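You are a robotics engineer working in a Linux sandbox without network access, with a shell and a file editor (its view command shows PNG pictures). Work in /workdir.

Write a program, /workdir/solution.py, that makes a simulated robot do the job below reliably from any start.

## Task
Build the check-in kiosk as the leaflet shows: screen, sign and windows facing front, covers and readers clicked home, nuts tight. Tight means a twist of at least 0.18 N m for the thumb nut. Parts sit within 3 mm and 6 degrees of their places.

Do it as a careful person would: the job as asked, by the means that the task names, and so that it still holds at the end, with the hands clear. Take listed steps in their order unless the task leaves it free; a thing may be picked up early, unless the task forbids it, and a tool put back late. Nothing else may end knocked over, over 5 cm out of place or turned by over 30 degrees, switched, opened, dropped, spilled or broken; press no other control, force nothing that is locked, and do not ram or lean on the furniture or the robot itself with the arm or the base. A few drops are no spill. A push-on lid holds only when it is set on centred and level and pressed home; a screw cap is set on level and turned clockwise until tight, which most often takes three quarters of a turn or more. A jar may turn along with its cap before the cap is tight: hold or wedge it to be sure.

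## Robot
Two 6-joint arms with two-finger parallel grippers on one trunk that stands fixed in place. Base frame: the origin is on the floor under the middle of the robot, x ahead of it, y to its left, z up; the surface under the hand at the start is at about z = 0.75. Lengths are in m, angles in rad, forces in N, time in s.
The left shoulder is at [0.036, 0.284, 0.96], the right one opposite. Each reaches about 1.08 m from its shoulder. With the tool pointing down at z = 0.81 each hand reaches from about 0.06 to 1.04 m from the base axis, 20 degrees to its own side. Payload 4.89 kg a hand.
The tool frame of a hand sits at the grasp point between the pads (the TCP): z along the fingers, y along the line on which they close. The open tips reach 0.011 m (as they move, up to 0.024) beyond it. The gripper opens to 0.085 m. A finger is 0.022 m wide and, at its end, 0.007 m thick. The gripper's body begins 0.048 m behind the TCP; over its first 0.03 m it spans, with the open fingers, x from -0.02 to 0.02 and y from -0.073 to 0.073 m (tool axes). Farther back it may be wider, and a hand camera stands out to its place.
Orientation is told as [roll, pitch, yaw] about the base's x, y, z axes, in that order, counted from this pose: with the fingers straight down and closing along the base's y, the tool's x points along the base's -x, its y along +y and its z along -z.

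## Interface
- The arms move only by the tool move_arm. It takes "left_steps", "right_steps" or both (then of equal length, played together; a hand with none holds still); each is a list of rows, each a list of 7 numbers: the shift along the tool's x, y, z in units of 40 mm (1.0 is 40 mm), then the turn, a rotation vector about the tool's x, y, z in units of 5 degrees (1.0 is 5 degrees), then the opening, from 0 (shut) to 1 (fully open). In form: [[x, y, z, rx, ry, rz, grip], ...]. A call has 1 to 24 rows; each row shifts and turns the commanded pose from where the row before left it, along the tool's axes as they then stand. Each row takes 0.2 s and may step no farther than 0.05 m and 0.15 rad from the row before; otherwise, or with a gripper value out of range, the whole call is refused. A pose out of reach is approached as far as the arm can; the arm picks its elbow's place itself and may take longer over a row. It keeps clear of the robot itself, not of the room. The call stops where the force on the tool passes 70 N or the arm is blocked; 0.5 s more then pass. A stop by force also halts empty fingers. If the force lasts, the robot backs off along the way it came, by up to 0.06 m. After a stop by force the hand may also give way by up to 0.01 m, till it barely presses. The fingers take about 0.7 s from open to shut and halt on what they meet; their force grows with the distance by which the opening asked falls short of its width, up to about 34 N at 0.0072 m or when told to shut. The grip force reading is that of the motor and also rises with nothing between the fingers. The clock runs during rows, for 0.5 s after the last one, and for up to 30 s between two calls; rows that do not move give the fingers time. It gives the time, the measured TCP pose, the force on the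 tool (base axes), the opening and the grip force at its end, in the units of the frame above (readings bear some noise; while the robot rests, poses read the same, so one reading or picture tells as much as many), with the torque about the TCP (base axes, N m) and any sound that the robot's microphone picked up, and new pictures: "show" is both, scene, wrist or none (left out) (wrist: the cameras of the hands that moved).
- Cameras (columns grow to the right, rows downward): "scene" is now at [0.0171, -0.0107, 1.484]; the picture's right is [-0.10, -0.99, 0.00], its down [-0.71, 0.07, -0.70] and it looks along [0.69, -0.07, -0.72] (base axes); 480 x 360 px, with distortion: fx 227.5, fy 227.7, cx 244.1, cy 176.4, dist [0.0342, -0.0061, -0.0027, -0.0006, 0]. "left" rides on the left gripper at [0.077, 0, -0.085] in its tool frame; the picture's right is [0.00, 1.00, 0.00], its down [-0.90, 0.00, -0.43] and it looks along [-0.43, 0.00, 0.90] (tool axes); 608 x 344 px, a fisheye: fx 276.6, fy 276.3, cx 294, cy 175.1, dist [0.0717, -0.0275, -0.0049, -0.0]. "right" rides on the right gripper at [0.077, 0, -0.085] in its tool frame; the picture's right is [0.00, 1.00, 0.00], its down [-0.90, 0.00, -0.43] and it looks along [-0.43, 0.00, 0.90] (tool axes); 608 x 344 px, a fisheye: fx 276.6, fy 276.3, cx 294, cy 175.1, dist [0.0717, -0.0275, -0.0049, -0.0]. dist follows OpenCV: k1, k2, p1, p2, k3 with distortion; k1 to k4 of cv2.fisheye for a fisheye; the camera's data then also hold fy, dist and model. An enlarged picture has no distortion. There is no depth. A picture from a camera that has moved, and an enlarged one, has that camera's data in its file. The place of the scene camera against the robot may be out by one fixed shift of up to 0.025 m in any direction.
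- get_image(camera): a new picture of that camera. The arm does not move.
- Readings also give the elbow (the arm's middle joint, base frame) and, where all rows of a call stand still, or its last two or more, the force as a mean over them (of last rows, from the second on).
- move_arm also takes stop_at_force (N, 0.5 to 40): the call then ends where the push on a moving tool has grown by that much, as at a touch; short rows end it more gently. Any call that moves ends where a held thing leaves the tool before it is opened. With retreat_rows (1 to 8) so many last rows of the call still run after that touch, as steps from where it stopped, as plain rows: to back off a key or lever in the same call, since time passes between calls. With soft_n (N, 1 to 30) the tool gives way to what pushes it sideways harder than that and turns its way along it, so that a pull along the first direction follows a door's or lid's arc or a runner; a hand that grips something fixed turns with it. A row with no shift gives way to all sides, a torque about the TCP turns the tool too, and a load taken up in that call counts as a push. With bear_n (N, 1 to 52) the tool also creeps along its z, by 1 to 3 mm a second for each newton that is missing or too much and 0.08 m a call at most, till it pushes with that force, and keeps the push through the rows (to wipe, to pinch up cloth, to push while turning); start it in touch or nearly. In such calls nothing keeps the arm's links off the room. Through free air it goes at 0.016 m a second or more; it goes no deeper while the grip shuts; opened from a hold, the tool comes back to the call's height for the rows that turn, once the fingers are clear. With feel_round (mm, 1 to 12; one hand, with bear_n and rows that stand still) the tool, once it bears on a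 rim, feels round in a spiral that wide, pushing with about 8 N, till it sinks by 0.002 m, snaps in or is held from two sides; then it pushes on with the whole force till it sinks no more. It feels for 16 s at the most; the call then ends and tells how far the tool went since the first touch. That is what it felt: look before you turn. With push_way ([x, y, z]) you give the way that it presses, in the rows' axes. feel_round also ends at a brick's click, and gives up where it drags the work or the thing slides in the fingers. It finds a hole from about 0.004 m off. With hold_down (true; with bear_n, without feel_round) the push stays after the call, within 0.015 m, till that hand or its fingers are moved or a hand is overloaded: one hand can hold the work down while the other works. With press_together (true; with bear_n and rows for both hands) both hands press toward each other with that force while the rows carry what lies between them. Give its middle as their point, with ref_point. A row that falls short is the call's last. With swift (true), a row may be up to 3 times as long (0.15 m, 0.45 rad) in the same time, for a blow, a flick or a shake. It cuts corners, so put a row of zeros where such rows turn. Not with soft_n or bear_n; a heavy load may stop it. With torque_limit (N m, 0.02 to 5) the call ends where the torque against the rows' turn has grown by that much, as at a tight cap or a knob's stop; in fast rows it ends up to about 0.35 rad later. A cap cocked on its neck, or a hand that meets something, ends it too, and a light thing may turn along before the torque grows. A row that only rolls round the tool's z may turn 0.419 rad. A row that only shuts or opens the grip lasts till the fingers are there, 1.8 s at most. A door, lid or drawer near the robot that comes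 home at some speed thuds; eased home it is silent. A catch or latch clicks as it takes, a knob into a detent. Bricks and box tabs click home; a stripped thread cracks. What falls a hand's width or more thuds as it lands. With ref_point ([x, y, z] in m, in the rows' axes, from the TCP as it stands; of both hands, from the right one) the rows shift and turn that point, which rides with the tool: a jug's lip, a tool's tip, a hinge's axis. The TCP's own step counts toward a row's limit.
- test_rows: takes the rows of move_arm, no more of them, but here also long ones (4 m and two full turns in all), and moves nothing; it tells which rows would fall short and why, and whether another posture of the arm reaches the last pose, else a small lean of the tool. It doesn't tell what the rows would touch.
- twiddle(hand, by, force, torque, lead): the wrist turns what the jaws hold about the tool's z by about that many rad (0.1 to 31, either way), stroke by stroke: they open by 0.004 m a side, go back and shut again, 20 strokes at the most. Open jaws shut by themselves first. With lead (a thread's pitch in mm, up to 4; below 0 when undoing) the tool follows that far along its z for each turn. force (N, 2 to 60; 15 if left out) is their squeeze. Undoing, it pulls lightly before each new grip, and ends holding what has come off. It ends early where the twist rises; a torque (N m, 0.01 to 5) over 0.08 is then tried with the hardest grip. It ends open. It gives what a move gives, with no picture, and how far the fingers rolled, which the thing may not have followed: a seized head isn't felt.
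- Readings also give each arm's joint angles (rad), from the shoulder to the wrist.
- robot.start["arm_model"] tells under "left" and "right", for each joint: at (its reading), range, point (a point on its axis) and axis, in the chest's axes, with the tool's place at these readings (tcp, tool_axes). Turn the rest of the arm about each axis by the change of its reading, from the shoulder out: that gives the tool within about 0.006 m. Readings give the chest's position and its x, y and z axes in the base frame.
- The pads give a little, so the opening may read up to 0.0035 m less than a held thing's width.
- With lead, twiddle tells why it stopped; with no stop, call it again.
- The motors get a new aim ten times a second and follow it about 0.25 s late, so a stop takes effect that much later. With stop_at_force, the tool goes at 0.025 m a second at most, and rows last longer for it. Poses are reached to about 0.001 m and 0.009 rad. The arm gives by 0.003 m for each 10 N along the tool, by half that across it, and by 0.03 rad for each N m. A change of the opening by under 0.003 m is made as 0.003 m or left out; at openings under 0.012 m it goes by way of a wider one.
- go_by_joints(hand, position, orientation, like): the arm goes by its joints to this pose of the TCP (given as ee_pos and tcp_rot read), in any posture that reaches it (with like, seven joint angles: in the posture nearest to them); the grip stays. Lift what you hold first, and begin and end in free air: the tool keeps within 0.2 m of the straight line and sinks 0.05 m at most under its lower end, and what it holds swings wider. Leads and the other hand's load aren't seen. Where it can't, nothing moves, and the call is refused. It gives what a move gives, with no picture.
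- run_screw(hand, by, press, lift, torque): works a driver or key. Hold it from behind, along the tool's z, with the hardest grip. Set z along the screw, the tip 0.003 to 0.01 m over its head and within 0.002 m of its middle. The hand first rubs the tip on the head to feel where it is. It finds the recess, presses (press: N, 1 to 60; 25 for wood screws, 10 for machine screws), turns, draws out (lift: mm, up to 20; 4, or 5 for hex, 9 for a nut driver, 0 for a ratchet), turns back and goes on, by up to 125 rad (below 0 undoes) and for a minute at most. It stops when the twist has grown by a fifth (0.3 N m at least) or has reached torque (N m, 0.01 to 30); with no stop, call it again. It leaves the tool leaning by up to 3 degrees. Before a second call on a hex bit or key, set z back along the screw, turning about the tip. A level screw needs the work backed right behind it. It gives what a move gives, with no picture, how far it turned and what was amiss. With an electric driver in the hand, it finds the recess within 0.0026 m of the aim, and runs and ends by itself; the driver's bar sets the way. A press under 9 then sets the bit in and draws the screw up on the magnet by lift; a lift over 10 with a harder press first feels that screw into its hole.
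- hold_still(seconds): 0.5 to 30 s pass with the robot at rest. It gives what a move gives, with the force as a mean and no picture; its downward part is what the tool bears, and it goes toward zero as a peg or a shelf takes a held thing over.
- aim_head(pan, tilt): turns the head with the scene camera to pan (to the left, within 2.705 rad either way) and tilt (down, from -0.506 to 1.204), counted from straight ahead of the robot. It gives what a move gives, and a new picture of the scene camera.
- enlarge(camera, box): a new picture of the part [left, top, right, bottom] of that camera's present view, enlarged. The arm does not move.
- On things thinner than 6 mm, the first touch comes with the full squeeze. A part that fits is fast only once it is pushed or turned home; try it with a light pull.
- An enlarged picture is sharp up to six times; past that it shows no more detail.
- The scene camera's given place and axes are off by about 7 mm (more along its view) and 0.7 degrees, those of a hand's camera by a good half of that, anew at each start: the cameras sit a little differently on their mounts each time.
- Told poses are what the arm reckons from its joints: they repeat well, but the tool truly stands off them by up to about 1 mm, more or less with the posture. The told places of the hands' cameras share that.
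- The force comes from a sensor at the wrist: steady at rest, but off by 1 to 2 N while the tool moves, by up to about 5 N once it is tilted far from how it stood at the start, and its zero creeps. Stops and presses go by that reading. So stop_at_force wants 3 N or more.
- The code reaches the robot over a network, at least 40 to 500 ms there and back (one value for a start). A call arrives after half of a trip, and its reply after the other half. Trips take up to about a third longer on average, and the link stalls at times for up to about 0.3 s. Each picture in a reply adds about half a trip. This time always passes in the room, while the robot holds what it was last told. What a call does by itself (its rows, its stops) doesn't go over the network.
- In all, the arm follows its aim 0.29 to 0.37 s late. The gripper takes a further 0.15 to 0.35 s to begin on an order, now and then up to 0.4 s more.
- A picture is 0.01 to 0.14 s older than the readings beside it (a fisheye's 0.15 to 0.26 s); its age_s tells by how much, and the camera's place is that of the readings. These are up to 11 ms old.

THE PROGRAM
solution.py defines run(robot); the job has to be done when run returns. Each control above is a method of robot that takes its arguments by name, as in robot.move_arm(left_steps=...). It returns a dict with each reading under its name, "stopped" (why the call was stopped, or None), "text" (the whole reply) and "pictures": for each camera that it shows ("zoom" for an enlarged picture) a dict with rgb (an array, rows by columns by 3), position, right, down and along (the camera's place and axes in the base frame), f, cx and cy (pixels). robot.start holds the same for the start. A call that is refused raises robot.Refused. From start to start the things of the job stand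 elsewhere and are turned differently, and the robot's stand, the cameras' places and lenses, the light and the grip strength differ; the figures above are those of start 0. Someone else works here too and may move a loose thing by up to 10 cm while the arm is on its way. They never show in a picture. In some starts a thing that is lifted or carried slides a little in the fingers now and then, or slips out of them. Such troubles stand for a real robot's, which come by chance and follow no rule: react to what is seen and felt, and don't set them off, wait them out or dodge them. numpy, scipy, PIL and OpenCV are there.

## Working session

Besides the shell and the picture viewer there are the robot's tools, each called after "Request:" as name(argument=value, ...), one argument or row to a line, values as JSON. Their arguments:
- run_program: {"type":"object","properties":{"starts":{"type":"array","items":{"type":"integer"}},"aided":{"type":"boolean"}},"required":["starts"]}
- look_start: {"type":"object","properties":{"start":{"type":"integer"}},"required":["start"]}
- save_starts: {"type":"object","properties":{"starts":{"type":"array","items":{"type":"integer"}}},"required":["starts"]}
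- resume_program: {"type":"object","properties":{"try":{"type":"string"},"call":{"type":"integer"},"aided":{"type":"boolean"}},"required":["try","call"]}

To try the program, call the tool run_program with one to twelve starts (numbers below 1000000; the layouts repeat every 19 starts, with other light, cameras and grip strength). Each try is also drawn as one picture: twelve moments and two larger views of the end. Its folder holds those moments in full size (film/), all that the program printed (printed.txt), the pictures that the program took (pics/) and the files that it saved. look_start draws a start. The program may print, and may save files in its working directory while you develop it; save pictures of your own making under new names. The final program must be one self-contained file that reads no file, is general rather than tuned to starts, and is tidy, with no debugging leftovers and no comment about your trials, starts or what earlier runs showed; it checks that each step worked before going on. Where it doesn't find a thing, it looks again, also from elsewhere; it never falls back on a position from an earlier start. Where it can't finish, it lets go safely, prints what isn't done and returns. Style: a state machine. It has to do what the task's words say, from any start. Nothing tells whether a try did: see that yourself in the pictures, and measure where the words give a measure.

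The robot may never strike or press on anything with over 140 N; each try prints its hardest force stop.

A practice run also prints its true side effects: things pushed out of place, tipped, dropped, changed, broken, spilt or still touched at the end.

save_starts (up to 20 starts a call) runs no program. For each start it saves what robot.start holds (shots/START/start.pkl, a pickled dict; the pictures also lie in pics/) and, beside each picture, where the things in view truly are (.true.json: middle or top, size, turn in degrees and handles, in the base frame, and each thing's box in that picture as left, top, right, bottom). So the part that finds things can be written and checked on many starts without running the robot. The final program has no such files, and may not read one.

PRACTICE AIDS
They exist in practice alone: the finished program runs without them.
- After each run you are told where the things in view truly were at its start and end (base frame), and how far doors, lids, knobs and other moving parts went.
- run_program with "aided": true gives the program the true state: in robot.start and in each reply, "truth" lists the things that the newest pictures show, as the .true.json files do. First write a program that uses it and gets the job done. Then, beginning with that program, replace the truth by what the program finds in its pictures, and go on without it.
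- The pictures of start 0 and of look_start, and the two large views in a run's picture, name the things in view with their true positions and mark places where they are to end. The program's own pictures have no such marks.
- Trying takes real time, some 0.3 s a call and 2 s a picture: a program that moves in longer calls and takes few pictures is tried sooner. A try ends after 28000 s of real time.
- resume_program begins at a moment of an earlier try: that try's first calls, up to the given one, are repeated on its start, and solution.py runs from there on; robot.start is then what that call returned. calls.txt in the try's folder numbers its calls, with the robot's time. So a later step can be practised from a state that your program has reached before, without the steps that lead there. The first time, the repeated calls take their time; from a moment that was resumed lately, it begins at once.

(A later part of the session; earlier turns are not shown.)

```bash
cd /workdir && cat src/c_vision.py src/d_arm.py
```

```text
# ---------------------------------------------------------------- edge fitting

CAMERA = pose([0.077, 0, -0.085], np.array([[0, -0.9018, -0.4322], [1, 0, 0], [0, -0.4322, 0.9018]]))
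FAINT = 0.04
PRINTED = 0.17


def sample(image, u, v):
    return cv2.remap(image, u.astype(np.float32), v.astype(np.float32), cv2.INTER_LINEAR,
                     borderMode=cv2.BORDER_REPLICATE)


def line_map(image, faint):
    """Each pixel's edge as a vector at twice its angle, at most 1 long."""
    gx, gy = (cv2.Sobel(image, -1, dx, 1 - dx, scale=0.25) for dx in (1, 0))
    xx, yy, xy = (cv2.transform(a * b, np.ones((1, 3))) for a, b in ((gx, gx), (gy, gy), (gx, gy)))
    return cv2.merge([yy - xx, -2 * xy]) / (xx + yy + faint ** 2)[..., None]


class Camera:
    """A hand camera's place on the tool, and how the base plate's colour looks to it."""

    def __init__(self):
        self.mount = CAMERA.copy()
        self.plate = np.log([150.0, 150.0, 150.0])


class View:
    """An enlarged picture, with where it was taken from and what stood in front of it."""

    def __init__(self, picture, tool, camera, fingers):
        self.rgb = np.ascontiguousarray(picture["rgb"], np.uint8)
        self.f, self.centre = picture["f"], np.array([picture["cx"], picture["cy"]]) - 0.5
        self.tool, self.camera, self.fingers = tool, camera, fingers
        self.size = np.array(self.rgb.shape[1::-1])
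        self._soft = {}
        self.clear = np.ones(self.rgb.shape[:2], np.float32)
        for corners in fingers.corners().reshape(-1, 8, 3):
            pixels, depth = self.project(corners)
            if depth.min() > 0.01:
                cv2.fillConvexPoly(self.clear, cv2.convexHull(pixels.astype(np.int32)), 0)

    @property
    def pose(self):
        return self.tool @ self.camera.mount

    def soft(self, blur):
        """The picture's logarithm, blurred by about so many pixels."""
        level = int(np.clip(np.round(np.log2(max(blur, 0.1) / 0.8)), 0, 3))
        if level not in self._soft:
            image = np.log(self.rgb.astype(np.float32) + 30)
            self._soft[level] = cv2.GaussianBlur(image, (0, 0), 0.8 * 2 ** level)
        return self._soft[level]

    def forget(self):
        self._soft = {}

    def project(self, points):
        T = self.pose
        local = (points - T[:3, 3]) @ T[:3, :3]
        depth = np.maximum(local[..., 2], 1e-3)
        return self.f * local[..., :2] / depth[..., None] + self.centre, depth

    def shows(self, points, others=None):
        pixels, _ = self.project(points)
        seen = ((pixels > 4) & (pixels < self.size - 5)).all(1)
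        blockers = self.fingers if others is None else self.fingers + others
        if len(blockers) and seen.any():
            seen[seen] = ~blockers.hide(points[seen], self.pose[:3, 3]).any(1)
        return seen

    def colours(self, points):
        pixels, _ = self.project(points)
        return sample(self.soft(0.8), pixels[:, :1], pixels[:, 1:])[:, 0]

    def trace(self, points, along, reach):
        """Looks across each model edge for the picture's edge.

        Gives the edge's normal in the picture, the found edge's place along that normal, and
        its strength from 0 to 1.
        """
        pixels, depth = self.project(points)
        way = unit(self.project(points + along * MM)[0] - pixels)
        normal = way[:, ::-1] * (1, -1)
        step = max(reach * self.f / np.median(depth) / 9, 0.6)
        ticks = np.arange(-11, 12)
        stretch = max(step, min(3.0, 0.6 * MM * self.f / np.median(depth)), 1.2)
        grid = (pixels[:, None, None] + normal[:, None, None] * (ticks * step)[:, None, None]
                + way[:, None, None] * (np.arange(-2, 3) * stretch)[:, None])
        grid = grid.reshape(len(points), -1, 2)
        patch = sample(self.soft(0.8 * step), grid[..., 0], grid[..., 1]).reshape(-1, len(ticks), 5, 3)
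        slope = patch[:, 2:] - patch[:, :-2]
        mean = slope.mean(2)
        slant = norm(slope[:, :, 3:].mean(2) - slope[:, :, :2].mean(2), axis=2)
        rise = norm(mean, axis=2)
        peak = (rise[:, 1:-1] >= rise[:, :-2]) & (rise[:, 1:-1] > rise[:, 2:])
        clean = np.maximum(rise - 0.5 * slant, 0)[:, 1:-1] ** 2
        strength = peak * clean / (clean + FAINT ** 2)
        nearness = np.exp(-0.5 * (ticks[2:-2] / 6.0) ** 2)
        best = (strength * (0.15 + rise[:, 1:-1]) ** 0.5 * nearness).argmax(1)
        rows = np.arange(len(points))
        a, b, c = (rise[rows, best + k] for k in range(3))
        offset = ticks[2:-2][best] + np.clip(0.5 * (a - c) / np.minimum(a - 2 * b + c, -1e-9), -1, 1)
        return normal, (normal * pixels).sum(1) + offset * step, strength[rows, best]

    def misses(self, points, normal, found):
        """How far, in metres, the found edges lie off the points, and which way that is."""
        pixels, depth = self.project(points)
        flat = (pixels - self.centre) / self.f
        way = np.c_[normal, -(normal * flat).sum(1)] @ self.pose[:3, :3].T
        return (found - (normal * pixels).sum(1)) * depth / self.f, way


def match(shape, T, view, reach, others=None):
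    """The shape's edges at pose T paired with the edges of one view."""
    points, along, index = shape.outline(apply(inv(T), view.pose[:3, 3]))
    seen = view.shows(apply(T, points), others)
    if seen.sum() < 3:
        return None
    points, along = points[seen], along[seen]
    return (points, *view.trace(apply(T, points), along @ T[:3, :3].T, reach), index[seen])


def matches(shape, T, views, reach, others=None):
    pairs = ((view, match(shape, T, view, reach, others)) for view in views)
    return [(view, *pair) for view, pair in pairs if pair is not None]


def agreement(shape, T, views, others=None):
    """The share of the shape's visible edges that the views bear out, and how many are visible."""
    hits = []
    for view, points, normal, found, strength, _ in matches(shape, T, views, 1.2 * MM, others):
        points = apply(T, points)
        slack = 0.4 * MM + 0.7 * view.project(points)[1] / view.f
        hits.append(strength * np.exp(-0.5 * (view.misses(points, normal, found)[0] / slack) ** 2))
    hits = np.concatenate(hits + [[]])
    return hits.sum() / (len(hits) + 5), len(hits)


def around(T, middle, axes, spans, steps):
    """Poses near T: shifted along two axes and turned about a third (mm and degrees)."""
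    ticks = [np.arange(-(span // step), span // step + 1) * step for span, step in zip(spans, steps)]
    shifts = (ticks[0][:, None, None] * axes[0] + ticks[1][:, None] * axes[1]).reshape(-1, 3) * MM
    poses = np.array([pose(middle) @ turned(axes[2], turn) @ pose(-middle) @ T for turn in ticks[2]])
    poses = np.repeat(poses[:, None], len(shifts), 1)
    poses[..., :3, 3] += shifts
    return poses.reshape(-1, 4, 4)


def hunt(shape, poses, views, blur, others=None):
    """The one of these poses whose edges the views, blurred by so many mm, bear out best."""
    T, votes = poses[len(poses) // 2], np.zeros(len(poses))
    for view in views:
        points, along, _ = shape.outline(apply(inv(T), view.pose[:3, 3]))
        seen = np.flatnonzero(view.shows(apply(T, points), others))
        if len(seen) < 3:
            continue
        seen = seen[::len(seen) // 150 + 1]
        ends = np.r_[points[seen], points[seen] + along[seen] * MM]
        pixels, depth = view.project(ends @ poses[:, :3, :3].transpose(0, 2, 1) + poses[:, None, :3, 3])
        pixels, ahead = np.split(pixels, 2, 1)
        u, v = np.moveaxis(unit(ahead - pixels), 2, 0)
        sigma = max(blur * MM * view.f / np.median(depth), 0.8)
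        lines = line_map(cv2.GaussianBlur(view.soft(0.8), (0, 0), sigma), FAINT / sigma)
        lines = sample(lines * view.clear[..., None], pixels[..., 0], pixels[..., 1])
        votes += (lines[..., 0] * (u * u - v * v) + lines[..., 1] * 2 * u * v).sum(1)
    return poses[votes.argmax()]


def belief(spread, axes=np.eye(3)):
    """The weight of knowing a pose within so many mm along, and degrees about, the axes."""
    frame = np.kron(np.eye(2), axes)
    return frame @ np.diag(np.multiply(spread, [MM] * 3 + [np.pi / 180] * 3) ** -2.0) @ frame.T


FREE = belief((20, 20, 20, 20, 20, 20))
LEVEL = belief((20, 20, 20, 0.05, 0.05, 20))
ON_TOP = belief((20, 20, 0.05, 0.02, 0.02, 20))


def solve(shape, T, pairs, reach, first, weight, camera=None):
    """Moves T, and the camera on its mount if one is given, to close the gaps between paired edges."""
    for _ in range(3):
        middle = apply(T, shape.mid)
        drift = np.r_[middle - apply(first, shape.mid), rotvec(T[:3, :3] @ first[:3, :3].T)]
        H, g = np.eye(12) * 1e4, np.r_[-weight @ drift, np.zeros(6)]
        H[:6, :6] = weight
        for view, points, normal, found, strength, _ in pairs:
            points, eye = apply(T, points), view.pose
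            miss, way = view.misses(points, normal, found)
            J = np.c_[way, np.cross(points - middle, way), np.zeros((len(way), 6))]
            if camera is not None:
                J[:, 6:] = -np.c_[way @ eye[:3, :3], np.cross(points - eye[:3, 3], way) @ eye[:3, :3]]
            noise = 0.1 * MM + 0.3 * norm(middle - eye[:3, 3]) / view.f
            trust = strength / (1 + (miss / (0.3 * reach)) ** 2) ** 2 * shape.spacing / 15 / noise ** 2
            H += J.T @ (J * trust[:, None])
            g += J.T @ (trust * miss)
        step = np.linalg.solve(H, g)
        T = pose(middle + step[:3], rot(step[3:6])) @ pose(-middle) @ T
        if camera is not None:
            camera.mount = camera.mount @ pose(step[6:9], rot(step[9:]))
    return T


def fit(shape, T, views, reaches, others=None, weight=FREE, first=None, camera=None):
    """The pose near T that lays the shape's edges on those found within each reach (mm) in turn."""
    first = T if first is None else first
    for reach in np.multiply(reaches, MM):
        T = solve(shape, T, matches(shape, T, views, reach, others), reach, first, weight, camera)
    return T


def calibrate(camera, views, T):
    """Finds how a camera truly sits on its hand from views of the base; gives the base's pose."""
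    shape, pairs = BASE.shape, []
    for view in views:
        ray = unit(T[:3, 3] - view.pose[:3, 3])
        poses = [around(shifted(T, ray * far * MM), T[:3, 3], (X, Y, Z), (22, 22, 2), (2, 2, 1))
                 for far in (-16, -8, 0, 8, 16)]
        seen = hunt(shape, np.concatenate(poses), [view], 0.8)
        pairs += matches(shape, fit(shape, seen, [view], (3, 2, 2, 1.5)), [view], 1.5 * MM)
    for reach in (0.1, 0.02, 0.005):
        T = solve(shape, T, pairs, reach, T, LEVEL, camera)
    T = fit(shape, T, views, (2, 1.5, 1, 1), weight=LEVEL, camera=camera)
    plate = apply(T, np.mgrid[-60:61:10, -35:36:10, 14:15].reshape(3, -1).T * MM)
    camera.plate = np.median(np.concatenate([view.colours(plate) for view in views]), 0)
    return T


def tint(logs):
    """Red over green, blue over green, and brightness."""
    return np.stack([logs[..., 0] - logs[..., 1], logs[..., 2] - logs[..., 1], logs.mean(-1)], -1)


def top_tint(kind, T, views, others):
    """The colour of the side that is uppermost."""
    solid = kind.body.at(T)
    up = np.abs(solid.axes[0, 2]).argmax()
    grid = np.insert(np.mgrid[-0.7:0.7:5j, -0.7:0.7:5j].reshape(2, -1).T, up, np.sign(solid.axes[0, 2, up]), 1)
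    points = solid.mid + (grid * solid.half) @ solid.axes[0].T
    seen = [(view, points[view.shows(points, others)]) for view in views]
    colours = [view.colours(points) - view.camera.plate for view, points in seen if len(points)]
    return np.median(tint(np.concatenate(colours)), 0) if colours else kind.colour[0]


def print_contrast(kind, T, views, others):
    """How much the place where the print should be stands out from its surround; None if unseen."""
    middle, normal, wide, high = kind.face
    grid = np.mgrid[-0.5:0.5:11j, -0.5:0.5:11j].reshape(2, -1).T
    rim = grid[np.abs(grid).max(1) == 0.5]
    flat = np.r_[grid * (wide - 2, high - 2), rim * (wide + 4, high + 4)]
    points = apply(T, (middle + flat @ [X, np.cross(normal, X)]) * MM)
    values, weights = [], []
    for view in views:
        square_on = unit(view.pose[:3, 3] - points.mean(0)) @ T[:3, :3] @ normal
        if square_on > 0.3 and view.shows(points, others).mean() > 0.9:
            inside, outside = np.split(view.colours(points), [len(grid)])
            values.append(norm(inside.mean(0) - np.median(outside, 0)))
            weights.append(square_on ** 2)
    return np.average(values, weights=weights) if values else None


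# ---------------------------------------------------------------- searching the table

class Relief:
    """The edges and colours that several views agree on, level by level above the table.

    What the known solids take up or hide is left out.
    """

    CELL, STEP, WAYS, MARGIN = 2 * MM, 3 * MM, 12, 0.25

    def __init__(self, views, low, high, known=Boxes()):
        self.views, self.low, self.known = views, np.array(low), known.corners().reshape(-1, 8, 3)
        self.cells = np.ceil((np.array(high) - low) / self.CELL).astype(int)
        self.pad = round(self.MARGIN / self.CELL)
        self.levels = {}

    def level(self, k):
        if k not in self.levels:
            total = np.zeros((*self.cells[::-1], 6), np.float32)
            for view in self.views:
                self._lay(view, TABLE + k * self.STEP, total)
            count = total[..., 5] + 0.3
            turn = np.arange(self.WAYS) * 2 * np.pi / self.WAYS
            edges = [(total[..., 0] * np.cos(t) + total[..., 1] * np.sin(t)) / count for t in turn]
            edges = [np.pad(np.clip(e * 8 + 0.5, 0, 7).astype(np.uint8), self.pad).ravel() for e in edges]
            self.levels[k] = edges, tint(total[..., 2:5] / (count[..., None] - 0.299))
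        return self.levels[k]

    def _lay(self, view, height, total):
        eye, fine = view.pose, self.CELL / 2
        corners = np.array([(0, 0), (1, 0), (0, 1), (1, 1)]) * view.size
        rays = np.c_[(corners - view.centre) / view.f, np.ones(4)] @ eye[:3, :3].T
        ground = eye[:2, 3] + rays[:, :2] * (eye[2, 3] - height) / np.maximum(-rays[:, 2:], 0.2)
        first = np.clip((ground.min(0) - self.low) // self.CELL, 0, self.cells).astype(int)
        last = np.clip((ground.max(0) - self.low) // self.CELL, 0, self.cells).astype(int)
        if (last - first).min() < 2 or eye[2, 3] < height + 0.08:
            return
        origin = np.r_[self.low + first * self.CELL - fine / 2, height]
        lens = np.array([[view.f, 0, view.centre[0]], [0, view.f, view.centre[1]], [0, 0, 1]])
        plane = lens @ eye[:3, :3].T @ np.c_[X * fine, Y * fine, origin - eye[:3, 3]]
        size, flags = tuple(last - first), cv2.INTER_LINEAR | cv2.WARP_INVERSE_MAP
        flat = cv2.warpPerspective(view.soft(0.8), plane, tuple(2 * (last - first)), flags=flags,
                                   borderMode=cv2.BORDER_REPLICATE)
        lines = line_map(flat, 1.5 * FAINT)
        lines, flat = (cv2.resize(v, size, interpolation=cv2.INTER_AREA) for v in (lines, flat))
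        clear = cv2.warpPerspective(view.clear, plane @ np.diag([2, 2, 1]), size, flags=flags)
        above = self.known[self.known[..., 2].max(1) > height - self.STEP] - eye[:3, 3]
        drop = eye[2, 3] - height
        shadows = eye[:2, 3] + above[..., :2] * drop / np.clip(-above[..., 2:], 0.03, drop)
        for corners in np.round((shadows - self.low) / self.CELL - first).astype(np.int32):
            hull = cv2.convexHull(corners)
            cv2.polylines(cv2.fillConvexPoly(clear, hull, 0), [hull], True, 0, 2)
        layer = np.dstack([lines, flat - view.camera.plate.astype(np.float32), np.ones_like(clear)])
        total[first[1]:last[1], first[0]:last[0]] += layer * clear[..., None]

    def search(self, kind, poses, count, yaws=None):
        """The likeliest places for a thing that rests in one of these poses, turned any way."""
        shape, wide = kind.shape, self.cells[0] + 2 * self.pad
        length = self.cells[1] * wide
        best = np.zeros(self.cells[::-1], np.float32)
        which = np.zeros((*self.cells[::-1], 2), np.int16)
        for n, T in enumerate(poses):
            points, along, _ = shape.outline(apply(inv(T), 3 * Z))
            points, along = apply(T, points), along @ T[:3, :3].T
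            chosen = np.flatnonzero(np.abs(along[:, 2]) < 0.6)
            chosen = chosen[np.linspace(0, len(chosen) - 1, 36).round().astype(int)]
            points, along = points[chosen], along[chosen]
            levels = [self.level(k) for k in np.round((points[:, 2] - TABLE) / self.STEP).astype(int)]
            spins = sum(np.allclose(S[:3, :3] @ T[2, :3], T[2, :3]) for S in kind.same)
            step = np.degrees(3 * MM / norm(points[:, :2], axis=1).max())
            top, top_yaw = np.zeros(length, np.uint8), np.zeros(length, np.int16)
            for yaw in yaws or range(0, 360 // spins, max(round(step), 1)):
                cells = np.round(apply(turned(Z, yaw), points)[:, :2] / self.CELL).astype(int)
                starts = (cells[:, 1] + self.pad) * wide + cells[:, 0]
                ways = (np.arctan2(along[:, 1], along[:, 0]) + np.radians(yaw)) / np.pi * self.WAYS
                votes = np.zeros(length, np.uint8)
                for (edges, _), way, start in zip(levels, ways.round().astype(int) % self.WAYS, starts):
                    votes += edges[way][start:start + length]
                np.putmask(top_yaw, votes > top, yaw)
                np.maximum(top, votes, out=top)
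            top, top_yaw = (v.reshape(-1, wide)[:, self.pad:-self.pad] for v in (top, top_yaw))
            patch = int(np.clip(0.7 * np.ptp(points[:, :2], axis=0).min() / self.CELL, 2, 12))
            tints = levels[np.argsort(points[:, 2])[18]][1]
            score = top * (0.4 + 0.6 * cv2.blur(kind.likeness(tints), (patch, patch)))
            better = score > best
            best[better], which[better, 0], which[better, 1] = score[better], n, top_yaw[better]
        found = []
        for _ in range(count):
            row, column = np.unravel_index(best.argmax(), best.shape)
            n, yaw = which[row, column]
            place = self.low + np.array([column, row]) * self.CELL
            found.append((best[row, column], shifted(turned(Z, yaw) @ poses[n], np.r_[place, 0])))
            cv2.circle(best, (int(column), int(row)), 7, 0, -1)
        return found


def likelihood(kind, T, views, others):
    """How well edges and colour bear out a thing at this pose, from 0 to 1."""
    return agreement(kind.shape, T, views, others)[0] * (0.4 + 0.6 * kind.likeness(top_tint(kind, T, views, others)))


def facing(kind, T, views, others):
    """The likeliest of the poses that look like T, and whether the print was plainly seen."""
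    options = []
    for turn in kind.alike:
        guess = fit(kind.shape, T @ turn, views, (2, 1.5, 1.2), others)
        contrast = kind.face and print_contrast(kind, guess, views, others)
        printed = 0 if contrast is None else np.interp(contrast - PRINTED, (-0.1, 0.15, 1), (-0.2, 0.3, 0.6))
        options.append((*agreement(kind.shape, guess, views, others), printed, guess))
    edges = np.mean([option[1] for option in options]) + 1

    def merit(option):
        share, count, printed, guess = option
        return (share - 0.35) * count / edges + printed + 0.015 * guess[2, 2]

    _, _, printed, T = max(options, key=merit)
    return T, printed > 0.15


def examine(kind, T, views, others):
    """Fits a thing near T whichever way it faces; gives how well it is borne out, and its pose."""
    shape = kind.shape
    views = [view for view in views if view.shows(apply(T, shape.mid[None]))[0] or shape.size.max() > 0.1]
    T = facing(kind, fit(shape, T, views, (5, 4, 3, 2, 1.5), others), views, others)[0]
    return likelihood(kind, T, views, others), T


def settle(kind, T, views, others):
    """Fits a thing closely: level if that is borne out about as well as any tilt."""
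    shape, up = kind.shape, np.abs(T[2, :3]).argmax()
    axes = rot(swing(T[:3, up] * np.sign(T[2, up]), Z)) @ T[:3, :3]
    middle = apply(T, shape.mid)
    level = [shifted(kind.resting(axes, TABLE + height), middle * (1, 1, 0)) for height in (0, BOARD)]
    level.append(pose(middle - axes @ shape.mid, axes))
    fits = []
    for reaches in ((2, 1.5, 1, 1), (5, 3, 2, 1.5, 1)):
        for guess in level:
            if abs(apply(guess, shape.mid)[2] - middle[2]) < 7 * MM:
                fits.append((0.05, fit(shape, guess, views, reaches, others, LEVEL)))
        fits.append((0, fit(shape, T, views, reaches, others)))
    return max(fits, key=lambda entry: entry[0] + agreement(shape, entry[1], views, others)[0])[1]


def slide(shape, T, tool, views, others):
    """The pose of a part that was at T between the pads, and may have slid or swung there since."""
    axes = tool[:3, :3]
    x, y, z = axes.T
    turn = min(np.degrees(3 * MM / norm(shape.size)), 2.5)
    poses = around(T, apply(tool, 0.01 * Z), (x, z, y), (12, 18, 11 * turn), (1.2, 1.2, turn))
    firm, loose = belief((0.5, 0.7, 0.5, 0.3, 0.5, 0.4), axes), belief((5, 0.7, 5, 0.3, 8, 0.4), axes)
    guesses = [(0.12 if len(views) < 2 else 0.01, T, firm), (0, T, loose),
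               (-0.02, hunt(shape, poses, views, 0.5, others), loose)]
    fits = [(bonus, fit(shape, guess, views, (2, 1.5, 1, 1), others, weight)) for bonus, guess, weight in guesses]
    return max(fits, key=lambda entry: entry[0] + agreement(shape, entry[1], views, others)[0])[1]


# ---------------------------------------------------------------- the arms

FULL_OPEN = 0.085
UPPER_ARM, FOREARM, WRIST_SIDE, WRIST_LINK, HAND = 0.425, 0.392, 0.134, 0.1, 0.242
ROLL_LIMIT = 2.98


def tip_reach(width):
    """How far the fingertips stand beyond the TCP at this opening."""
    return np.sqrt(0.0575 ** 2 - (width / 2 - 0.0055) ** 2) - 0.033


def finger_boxes(width):
    half, tip = width / 2, tip_reach(width)
    rows = [((0, half + 0.004, tip - 0.0055), (0.011, 0.004, 0.0055)),
            ((0, half + 0.0075, tip - 0.0245), (0.011, 0.0075, 0.0135)),
            ((0, half + 0.016, tip - 0.052), (0.019, 0.016, 0.014)),
            ((0, 0.033 + half / 8, -0.07), (0.02, 0.033 + half / 8, 0.026))]
    mids = np.array([m for m, _ in rows])
    return Boxes(np.r_[mids, mids * (1, -1, 1)], [h for _, h in rows] * 2)


def bar(start, end, radius, side):
    along = unit(end - start)
    side = unit(side - along * (side @ along))
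    return Boxes((start + end) / 2, (radius, radius, norm(end - start) / 2),
                 np.c_[side, np.cross(along, side), along][None])


HAND_BOXES = (Boxes([(0, 0, -0.17), (-0.04, 0, -0.1)], [(0.04, 0.04, 0.08), (0.014, 0.02, 0.025)])
              + Boxes((0, 0, -0.015), (0.016, 0.016, 0.016)).at(CAMERA)
              + bar(np.array([0.03, 0, -0.12]), np.array([0.08, 0, -0.1]), 0.008, Y))


def hand_boxes(width):
    return finger_boxes(width) + HAND_BOXES


class Arm:
    """One arm: its kinematics, its latest readings and its camera."""

    def __init__(self, robot, side):
        self.robot, self.side = robot, side
        self.mirror = np.array([1.0, 1.0 if side == "right" else -1.0, 1.0])
        first_joint = robot.start["arm_model"][side]["point"][0]
        self.shoulder = np.add(robot.start["chest position"], first_joint)
        self.lens = robot.start["pictures"][side]
        self.camera = Camera()
        self.parked = pose(np.array([0.36, -0.56, 1.12]) * self.mirror, FINGERS_DOWN)
        self.grip = 1.0
        self.heard = ""
        self.other = None
        self.read(robot.start)

    def read(self, reply):
        turn = Rotation.from_euler("xyz", reply[self.side + "_tcp_rot"]).as_matrix()
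        self.tool = pose(reply[self.side + "_ee_pos"], turn @ FINGERS_DOWN)
        self.force = np.array(reply[self.side + "_ft_force"])
        self.moment = np.array(reply[self.side + "_moment"])
        self.width = reply[self.side + "_grip_width"]

    def joints(self, T):
        """The elbow-up posture for a tool pose, or None where there is none."""
        x, z = T[:3, 0] * self.mirror, T[:3, 2] * self.mirror
        wrist = (T[:3, 3] - self.shoulder) * self.mirror - HAND * z
        out = np.hypot(wrist[0], wrist[1])
        if out < 0.25:
            return None
        pan = np.arctan2(wrist[1], wrist[0]) - np.arcsin(WRIST_SIDE / out)
        ahead, side = np.array([np.cos(pan), np.sin(pan), 0]), np.array([-np.sin(pan), np.cos(pan), 0])
        link = unit(np.cross(z, side))
        end = wrist - WRIST_LINK * link - WRIST_SIDE * side
        stretch = norm(end)
        if not 0.25 < stretch < UPPER_ARM + FOREARM - 0.006 or abs(z @ side) > 0.93:
            return None
        bend = np.arccos((UPPER_ARM ** 2 + stretch ** 2 - FOREARM ** 2) / (2 * UPPER_ARM * stretch))
        rise = np.arctan2(end[2], end @ ahead) + bend
        elbow = UPPER_ARM * (np.cos(rise) * ahead + np.sin(rise) * Z)
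        roll = np.arctan2(-x @ np.cross(z, link), -x @ link) * self.mirror[1]
        points = np.array([elbow, end, wrist]) * self.mirror + self.shoulder
        return dict(roll=roll, stretch=stretch, points=points, side=side * self.mirror,
                    link=link * self.mirror)

    def reaches(self, T, slack=0.0):
        joints = self.joints(T)
        return joints is not None and abs(joints["roll"]) < ROLL_LIMIT + slack

    def link_boxes(self, T):
        joints = self.joints(T)
        if joints is None:
            return Boxes()
        (elbow, end, wrist), side, link = joints["points"], joints["side"], joints["link"]
        return (bar(self.shoulder + 0.138 * side, elbow + 0.138 * side, 0.06, side)
                + bar(elbow - 0.06 * side, elbow + 0.2 * side, 0.06, Z)
                + bar(elbow, end, 0.048, side)
                + bar(end - 0.06 * side, end + 0.1 * side, 0.042, link)
                + bar(wrist - 0.16 * link, wrist, 0.042, side)
                + bar(wrist - 0.06 * T[:3, 2], wrist + 0.05 * T[:3, 2], 0.042, link))

    def body(self, T=None, width=None):
        T = self.tool if T is None else T
        return hand_boxes(self.width if width is None else width).at(T) + self.link_boxes(T)

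    def line(self, A, B, step=0.045):
        """Poses from A to B, rolling the way round that the wrist's range allows."""
        lean = swing(A[:3, 2], B[:3, 2])
        twist = rotvec((rot(lean) @ A[:3, :3]).T @ B[:3, :3])[2]
        first, last = self.joints(A), self.joints(B)
        if first and last:
            twist += 2 * np.pi * np.round((last["roll"] - first["roll"] - twist) / (2 * np.pi))
        way = B[:3, 3] - A[:3, 3]
        count = int(np.ceil(max(norm(way) / step, np.hypot(norm(lean), twist) / 0.135, 1)))
        return [pose(A[:3, 3] + way * s, rot(lean * s) @ A[:3, :3] @ rot(Z * twist * s))
                for s in np.arange(1, count + 1) / count]

    def call(self, name, **arguments):
        reply = getattr(self.robot, name)(**arguments)
        self.read(reply)
        self.other.read(reply)
        self.heard += reply.get("heard") or ""
        return reply

    def play(self, path, **options):
        """Runs through the poses, from where the tool now is; ends early at a stop."""
        rows = []
        for A, B in zip([self.tool] + path, path):
            step = inv(A) @ B
            row = [*step[:3, 3] / 0.04, *np.degrees(rotvec(step[:3, :3])) / 5, self.grip]
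            rows.append([round(float(v), 5) for v in row])
        for start in range(0, len(rows), 24):
            reply = self.call("move_arm", **{self.side + "_steps": rows[start:start + 24]}, **options)
            if reply["stopped"]:
                break
        return reply

    def go(self, *poses, step=0.045, rest=2, **options):
        path = []
        for A, B in zip((self.tool,) + poses, poses):
            path += [A] * bool(path) + self.line(A, B, step)
        return self.play(path + [path[-1]] * rest, **options)

    def open(self, width):
        """Sets the opening, unless it is so already."""
        grip = float(np.clip(width / FULL_OPEN, 0, 1))
        if grip != self.grip:
            self.grip = grip
            self.play([self.tool] * 3)

    def aim(self, target, distance, yaw, lean, above=0.15):
        """The tool pose whose camera sees the target along a ray leaning from straight down."""
        ray = CAMERA[:3, :3] @ (0, -np.sin(above), np.cos(above))
        axes = rot(Z * yaw) @ FINGERS_DOWN @ rot(Y * (np.arctan2(-ray[0], ray[2]) - lean))
        return pose(target - axes @ (ray * distance + CAMERA[:3, 3]), axes)

    def look(self, target, radius):
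        """An enlarged picture of the ball round the target."""
        local = apply(inv(self.tool @ self.camera.mount), target)
        off = angle(local, Z)
        bent = off * (1 + sum(k * off ** (2 * i + 2) for i, k in enumerate(self.lens["dist"][:4])))
        middle = np.array([self.lens["cx"], self.lens["cy"]]) + self.lens["f"] * bent * unit(local[:2])
        size = np.array(self.lens["rgb"].shape[1::-1])
        middle = np.clip(middle, 30, size - 30)
        half = np.minimum(max(self.lens["f"] * np.arctan(radius / norm(local)), 40),
                          np.minimum(middle, size - middle))
        box = [int(v) for v in (*(middle - half), *(middle + half))]
        picture = self.robot.enlarge(camera=self.side, box=box)["pictures"]["zoom"]
        fingers = finger_boxes(self.width)
        fingers.half += 0.002
        return View(picture, self.tool, self.camera, fingers.at(self.tool) + self.other.body())
```

```bash
cd /workdir && cat src/e_bench.py src/f_plan.py
```

```text
# ---------------------------------------------------------------- what stands on the table

WORK_AREA = (0.3, -0.8), (1.12, 0.7)
SEEN = 0.42


class Thing:
    def __init__(self, kind, T):
        self.kind, self.pose = kind, T

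    @property
    def boxes(self):
        return self.kind.shape.solids.at(self.pose)

    @property
    def middle(self):
        return apply(self.pose, self.kind.shape.mid)


class Bench:
    """The base with what is fitted to it, the loose parts, and the fixtures round them."""

    def __init__(self):
        self.base = None
        self.fitted = []
        self.kiosk = BASE.shape
        self.loose = []
        self.boards = []
        self.mirages = []
        self.fixtures = Boxes((0.9, 0, TABLE - 0.2), (0.7, 1.0, 0.2))

    def add_fitted(self, place):
        self.fitted.append(place)
        self.kiosk = Shape(BASE.shape.spacing).join(BASE.shape, np.eye(4))
        for fitted in self.fitted:
            self.kiosk.join(fitted.kind.shape, fitted.pose)
        self.kiosk.done()

    def obstacles(self, without=None):
        boxes = self.fixtures if self.base is None else self.fixtures + self.kiosk.solids.at(self.base)
        for thing in self.loose + self.boards:
            if thing is not without:
                boxes += thing.boxes
        return boxes

    def missing(self, kind):
        wanted = sum(place.kind is kind for place in LEAFLET_STEPS if place not in self.fitted)
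        return wanted - sum(thing.kind is kind for thing in self.loose)

    def spot(self, kind, groups, relief, count=1, spare=2):
        """Up to so many new things of a kind, from the likeliest places that nothing known takes up."""
        known, found = self.obstacles(), []
        for poses in groups:
            free = (T for _, T in relief.search(kind, poses, 20) if kind.shape.solids.at(T).clearance(known) > -0.01)
            found += [examine(kind, T, relief.views, known) for T in itertools.islice(free, count + spare)]
        things = []
        for score, T in sorted(found, key=lambda entry: -entry[0]):
            thing = Thing(kind, T)
            mistaken = any(other.kind is kind and norm(other.middle - thing.middle) < 8 * MM for other in self.mirages)
            if score > SEEN and len(things) < count and not mistaken and thing.boxes.clearance(known) > -5 * MM:
                things.append(thing)
                known += thing.boxes
        return things

    def spot_parts(self, relief):
        """Adds the parts that are still wanted but not known."""
        for kind in LOOSE_KINDS:
            if self.missing(kind) > 0:
                any_side = kind in (PACK, BLOCK, HOLDER, ORANGE_READER, ROLL)
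                self.loose += self.spot(kind, [kind.stances(any_side)], relief, self.missing(kind))

    def spot_leaflet(self, relief):
        stance = LEAFLET.resting(rot(X * np.radians(-30)), TABLE + 4 * MM)
        poses = [T for _, T in relief.search(LEAFLET, [stance], 8, range(-130, -50))]
        sheet = LEAFLET.shape.solids.at(max(poses, key=lambda T: agreement(LEAFLET.shape, T, relief.views)[0]))
        sheet.half = sheet.half + (0.03, 0.01, 0.01)
        self.fixtures += sheet

    def spot_boards(self, views):
        """Follows each board from a part that stands in one of its racks."""
        for kind, racked, at in BOARDS:
            for thing in self.loose:
                if thing.kind is racked and thing.pose[2, 2] > 0.95:
                    axes, others = rot(Z * heading(thing.pose)), self.obstacles()
                    poses = []
                    for turn in HALF_TURN:
                        T = pose((*thing.pose[:2, 3], TABLE), axes @ turn) @ pose((-at[0] * MM, -at[1] * MM, 0))
                        poses.append(fit(kind.shape, T, views, (6, 4, 3, 2), others, ON_TOP))
                    best = max(poses, key=lambda T: agreement(kind.shape, T, views, others)[0])
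                    self.boards.append(Thing(kind, best))


# ---------------------------------------------------------------- planning grasps and moves

STEEPEST = np.radians(62)
RISE = 0.045
MARGIN = 0.025
LOW_THINGS = TABLE + 0.075
WAYS_OUT = [0.008 * unit(way) for way in itertools.product((0, -1, 1), (0, -1, 1), (1, 0)) if any(way)]


def way_up(tool):
    """The direction nearest to straight up in which a thing slides out from between the pads."""
    return unit(Z - tool[2, 1] * tool[:3, 1])


@functools.cache
def grasps(kind):
    """Tool poses in the part's own frame, with the width between the pads and how poor the hold is."""
    pad = np.mgrid[-10:11:2, 0:1, -36:0:2].reshape(3, -1).T * MM
    solids, seen, found = kind.shape.solids, set(), []
    for (height, axis, width), sign in itertools.product(kind.grips, (1, -1)):
        y, width = sign * axis, width * MM
        palm = hand_boxes(width + 6 * MM)
        for degrees in np.arange(0, 360, 7.5):
            z = rot(y * np.radians(degrees)) @ (Y if axis[2] else -Z)
            axes = np.c_[np.cross(y, z), y, z]
            twins = {tuple(np.round(S[:3, :3] @ axes, 2).ravel() + 0) + (height,) for S in kind.same}
            if twins & seen:
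                continue
            seen |= twins
            for aside, bite in itertools.product((0, -5, 5, -10, 10, -16, 16), (13, 9, 5, 2, -1, -4)):
                tips = pose(height * MM * Z + axes @ (aside * MM, 0, bite * MM), axes)
                touching = solids.depth(apply(tips, pad + (width / 2 - 1.5 * MM) * Y)).max(1) > 0
                tool = tips @ pose(-tip_reach(width) * Z)
                if touching.sum() >= 28 and palm.at(tool).clearance(solids, 0.01) > 2 * MM:
                    found.append((tool, width, 25 / touching.sum() + 0.03 * abs(aside)))
    return tuple(np.array(column) for column in zip(*found))


class Stop:
    """One end of a move: a pose of the part, and what it costs each hand to hold it there.

    The hand comes and goes along the way up; it needs that much rise, and opens by that much.
    """

    def __init__(self, kind, T, obstacles, rise=RISE, opening=0.012, steepest=STEEPEST):
        self.kind, self.pose, self.rise, self.opening = kind, T, rise, opening
        self.obstacles = obstacles
        tools, self.widths, _ = grasps(kind)
        self.tools = T @ kind.same[:, None] @ tools
        tilt = np.arccos(np.clip(-self.tools[..., 2, 2], -1, 1))
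        level = np.abs(self.tools[..., 2, 1]) < 0.5
        self.tilt_cost = np.where((tilt <= steepest) & level, 0.8 * tilt + tilt ** 2, np.inf)
        self.least = self.tilt_cost.min(0)
        self.known = {}

    def hold(self, arm, n):
        """The cost of holding the part here with grasp n, and the tool's pose for it."""
        if (arm, n) not in self.known:
            options = []
            for s in np.flatnonzero(np.isfinite(self.tilt_cost[:, n])):
                tool = self.tools[s, n]
                ends = [arm.joints(T) for T in (tool, shifted(tool, way_up(tool) * self.rise))]
                if all(joints and abs(joints["roll"]) < ROLL_LIMIT for joints in ends):
                    strain = 8 * max(max(joints["stretch"] for joints in ends) - 0.77, 0)
                    options.append((self.tilt_cost[s, n] + strain + 0.02 * ends[0]["roll"] ** 2, s))
            best = (np.inf, None)
            for cost, s in sorted(options):
                if cost < best[0]:
                    cost += self._crowding(arm, self.tools[s, n], self.widths[n])
                    best = min(best, (cost, self.tools[s, n]), key=lambda entry: entry[0])
            self.known[arm, n] = best
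        return self.known[arm, n]

    def _crowding(self, arm, tool, width):
        hand = hand_boxes(width + self.opening)
        tips = np.arange(len(hand)) < 8
        room = 0.01
        for height in np.arange(0, self.rise, 0.012):
            boxes = hand.at(shifted(tool, way_up(tool) * height))
            room = min(room, boxes[~tips].clearance(self.obstacles, 0.01),
                       boxes[tips].clearance(self.obstacles, 0.01) + 3 * MM)
            if room < 4 * MM:
                return np.inf
        if arm.link_boxes(tool).clearance(self.obstacles + arm.other.body(arm.other.parked)) < 0.01:
            return np.inf
        return 0.8 * (1 - room / 0.01) ** 2 / 0.36


class Move:
    """One hand's carrying of a part from one stop to another."""

    def __init__(self, cost, arm, n, start, end):
        self.cost, self.arm, self.start, self.end = cost, arm, start, end
        self.width = start.widths[n]
        self.pick, self.put = start.hold(arm, n)[1], end.hold(arm, n)[1]


def best_move(start, end, arms, patience=1500):
    poorness = grasps(start.kind)[2]
    bounds = poorness + start.least + end.least
    best = None
    for n in np.argsort(bounds)[:patience]:
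        for arm, reluctance in zip(arms, (0, 0.25)):
            limit = best.cost - 0.02 if best else np.inf
            if bounds[n] >= limit:
                return best
            if bounds[n] + reluctance >= limit:
                continue
            cost = poorness[n] + reluctance + end.hold(arm, n)[0]
            if cost + start.least[n] < limit and cost + start.hold(arm, n)[0] < limit:
                best = Move(cost + start.hold(arm, n)[0], arm, n, start, end)
    return best


def free_spots(bench, thing):
    """Places on the boards with room round them, the roomiest and nearest first."""
    others = bench.obstacles(thing)
    standing = others[others.corners()[:, 2].reshape(-1, 8).max(1) > TABLE + BOARD + 4 * MM]
    grid = np.mgrid[-75:76:15, -105:106:15, 20:21].reshape(3, -1).T * MM
    spots = []
    for board in bench.boards:
        points = apply(board.pose, grid)
        room = np.minimum(-standing.depth(points).max(1), 0.11)
        merit = room - 0.05 * norm(points - thing.middle, axis=1)
        for _ in range(2):
            k = merit.argmax()
            spots.append((merit[k], (*points[k, :2], 0)))
            merit[norm(points - points[k], axis=1) < 0.06] = -1
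    return [spot for _, spot in sorted(spots, reverse=True)]


def plan_move(bench, thing, place, arms):
    """The next move toward its place: straight there, or to where it can be gripped anew."""
    kind, others = thing.kind, bench.obstacles(thing)
    goal = Stop(kind, bench.base @ place.pose, others, place.depth + 0.025, 0.007,
                0.02 if kind is NUT else STEEPEST)
    half_in = norm((thing.middle - apply(goal.pose, kind.shape.mid))[:2]) < 0.01
    start = Stop(kind, thing.pose, others, max(RISE, goal.rise * half_in), 0.007 if half_in else 0.012)
    direct = best_move(start, goal, arms)
    if direct:
        return direct, True
    rests = [R for R in kind.rests() if kind.steady(R)]
    for spot in free_spots(bench, thing):
        poses = [shifted(turned(Z, yaw) @ kind.resting(R, TABLE + BOARD), spot)
                 for R in rests for yaw in range(0, 360, 45)]
        stops = [Stop(kind, T, others) for T in poses if kind.shape.solids.at(shifted(T, 0.01 * Z)).clearance(others) > 0.008]
        firsts = [move for stop in stops if (move := best_move(start, stop, arms, 150))]
        lasts = {stop: move for stop in stops if (move := best_move(stop, goal, arms, 150))}
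        routes = [(move.cost + lasts[move.end].cost, move) for move in firsts if move.end in lasts]
        if not routes:
            routes = [(move.cost + between.cost + last.cost, move) for move in firsts for last in lasts.values()
                      if (between := best_move(move.end, last.start, arms, 30))]
        if routes:
            return min(routes, key=lambda route: route[0])[1], False
    return None, False


def plan_path(arm, goal, obstacles, load):
    """Corners of a free way from where the hand is to the goal: out of the crowd, across, and in."""
    hand = hand_boxes(arm.width) + load
    obstacles += arm.other.body()

    def room(T):
        return (hand.at(T) + arm.link_boxes(T)).clearance(obstacles) if arm.reaches(T, 0.05) else -1

    def way_out(T):
        corners, last = [T], None
        for _ in range(25):
            if room(T) > MARGIN and hand.at(T).corners()[:, 2].min() > LOW_THINGS:
                break
            way = max(WAYS_OUT, key=lambda way: room(shifted(T, way)) + 0.25 * way[2])
            T = shifted(T, way)
            corners, last = corners[:len(corners) - (way is last)] + [T], way
        return corners

    def raised(T, height, inward):
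        T = shifted(T, Z * (height - T[2, 3]))
        toward = unit((arm.shoulder - T[:3, 3]) * (1, 1, 0))
        for pull in np.arange(inward, 0.25, 0.01):
            if arm.reaches(shifted(T, toward * pull)):
                break
        return shifted(T, toward * pull)

    out, back = way_out(arm.tool), way_out(goal)[::-1]
    start, end = out[-1], back[0]
    heights = np.arange(max(start[2, 3], end[2, 3]), 1.24, 0.025)
    routes = [[]] + [[raised(start, height, 0), raised(end, height, 0)] for height in heights]
    routes += [[raised(start, height, 0), raised(start, height, inward), raised(end, height, inward),
                raised(end, height, 0)] for inward in (0.06, 0.14) for height in heights]
    for margin, route in itertools.product((0.8 * MARGIN, 0.3 * MARGIN), routes):
        legs = (arm.line(A, B, 0.015) for A, B in zip([start] + route, route + [end]))
        if all(room(T) > margin for leg in legs for T in leg):
            return out[1:] + route + back
    return None


def viewpoints(arm, target, sides, obstacles):
    """Free tool poses whose camera sees the target from these sides, in their order."""
    hand, now = hand_boxes(FULL_OPEN), arm.joints(arm.tool)
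    ray = CAMERA[:3, :3] @ (0, -np.sin(0.2), np.cos(0.2))
    obstacles += arm.other.body()
    for side, distance in itertools.product(sides, (0.23, 0.3, 0.37)):
        eye, options = target + side * distance, []
        for yaw in np.radians(np.arange(0, 360, 30)):
            axes = rot(Z * yaw) @ FINGERS_DOWN
            axes = rot(swing(axes @ ray, -side)) @ axes
            T = pose(eye - axes @ CAMERA[:3, 3], axes)
            if arm.reaches(T, -0.1):
                roll = arm.joints(T)["roll"] - (now["roll"] if now else 0)
                options.append((angle(axes[:, 2], -Z) + 0.15 * abs(roll), T))
        for cost, T in sorted(options, key=lambda option: option[0]):
            if cost < 1.3 and (hand.at(T) + arm.link_boxes(T)).clearance(obstacles, 0.04) > 0.03:
                yield T
                break


def open_sides(arm, target, radius, side, obstacles):
    """Directions from the target that nothing screens: that side first, then ever nearer to overhead."""
    easiest = unit(unit((arm.shoulder - target) * (1, 1, 0)) * 0.4 + Z)
    screens = obstacles[obstacles.depth(target[None])[0] < -radius / 4]
    sides = (unit(unit(side) * (1 - blend) + easiest * blend) for blend in (0, 0.25, 0.5, 0.75))
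    return [side for side in sides if not screens.hide(target[None], target + 0.25 * side).any()] + [easiest]


def telling_sides(shape, T, tool, screens):
    """Directions from a held part, those first from which a second camera tells best how it has slid."""
    middle, (x, y, z) = apply(T, shape.mid), tool[:3, :3].T

    def knowledge(eye):
        points, along, _ = shape.outline(apply(inv(T), eye))
        points, along = apply(T, points), along @ T[:3, :3].T
        way = unit(np.cross(along, points - eye))
        J = np.c_[way @ x, way @ z, np.cross(points - middle, way) @ y * 2 / norm(shape.size)]
        J = J[~screens.hide(points, eye).any(1)]
        return J.T @ J

    own = knowledge(apply(tool, CAMERA[:3, 3]))
    sides = [unit(rot(Z * k * np.pi / 8) @ X + rise * Z) for k in range(16) for rise in (0.45, 0.8, 1.3)]
    return sorted(sides, key=lambda side: -np.linalg.eigvalsh(0.3 * own + knowledge(middle + 0.27 * side))[0])
```

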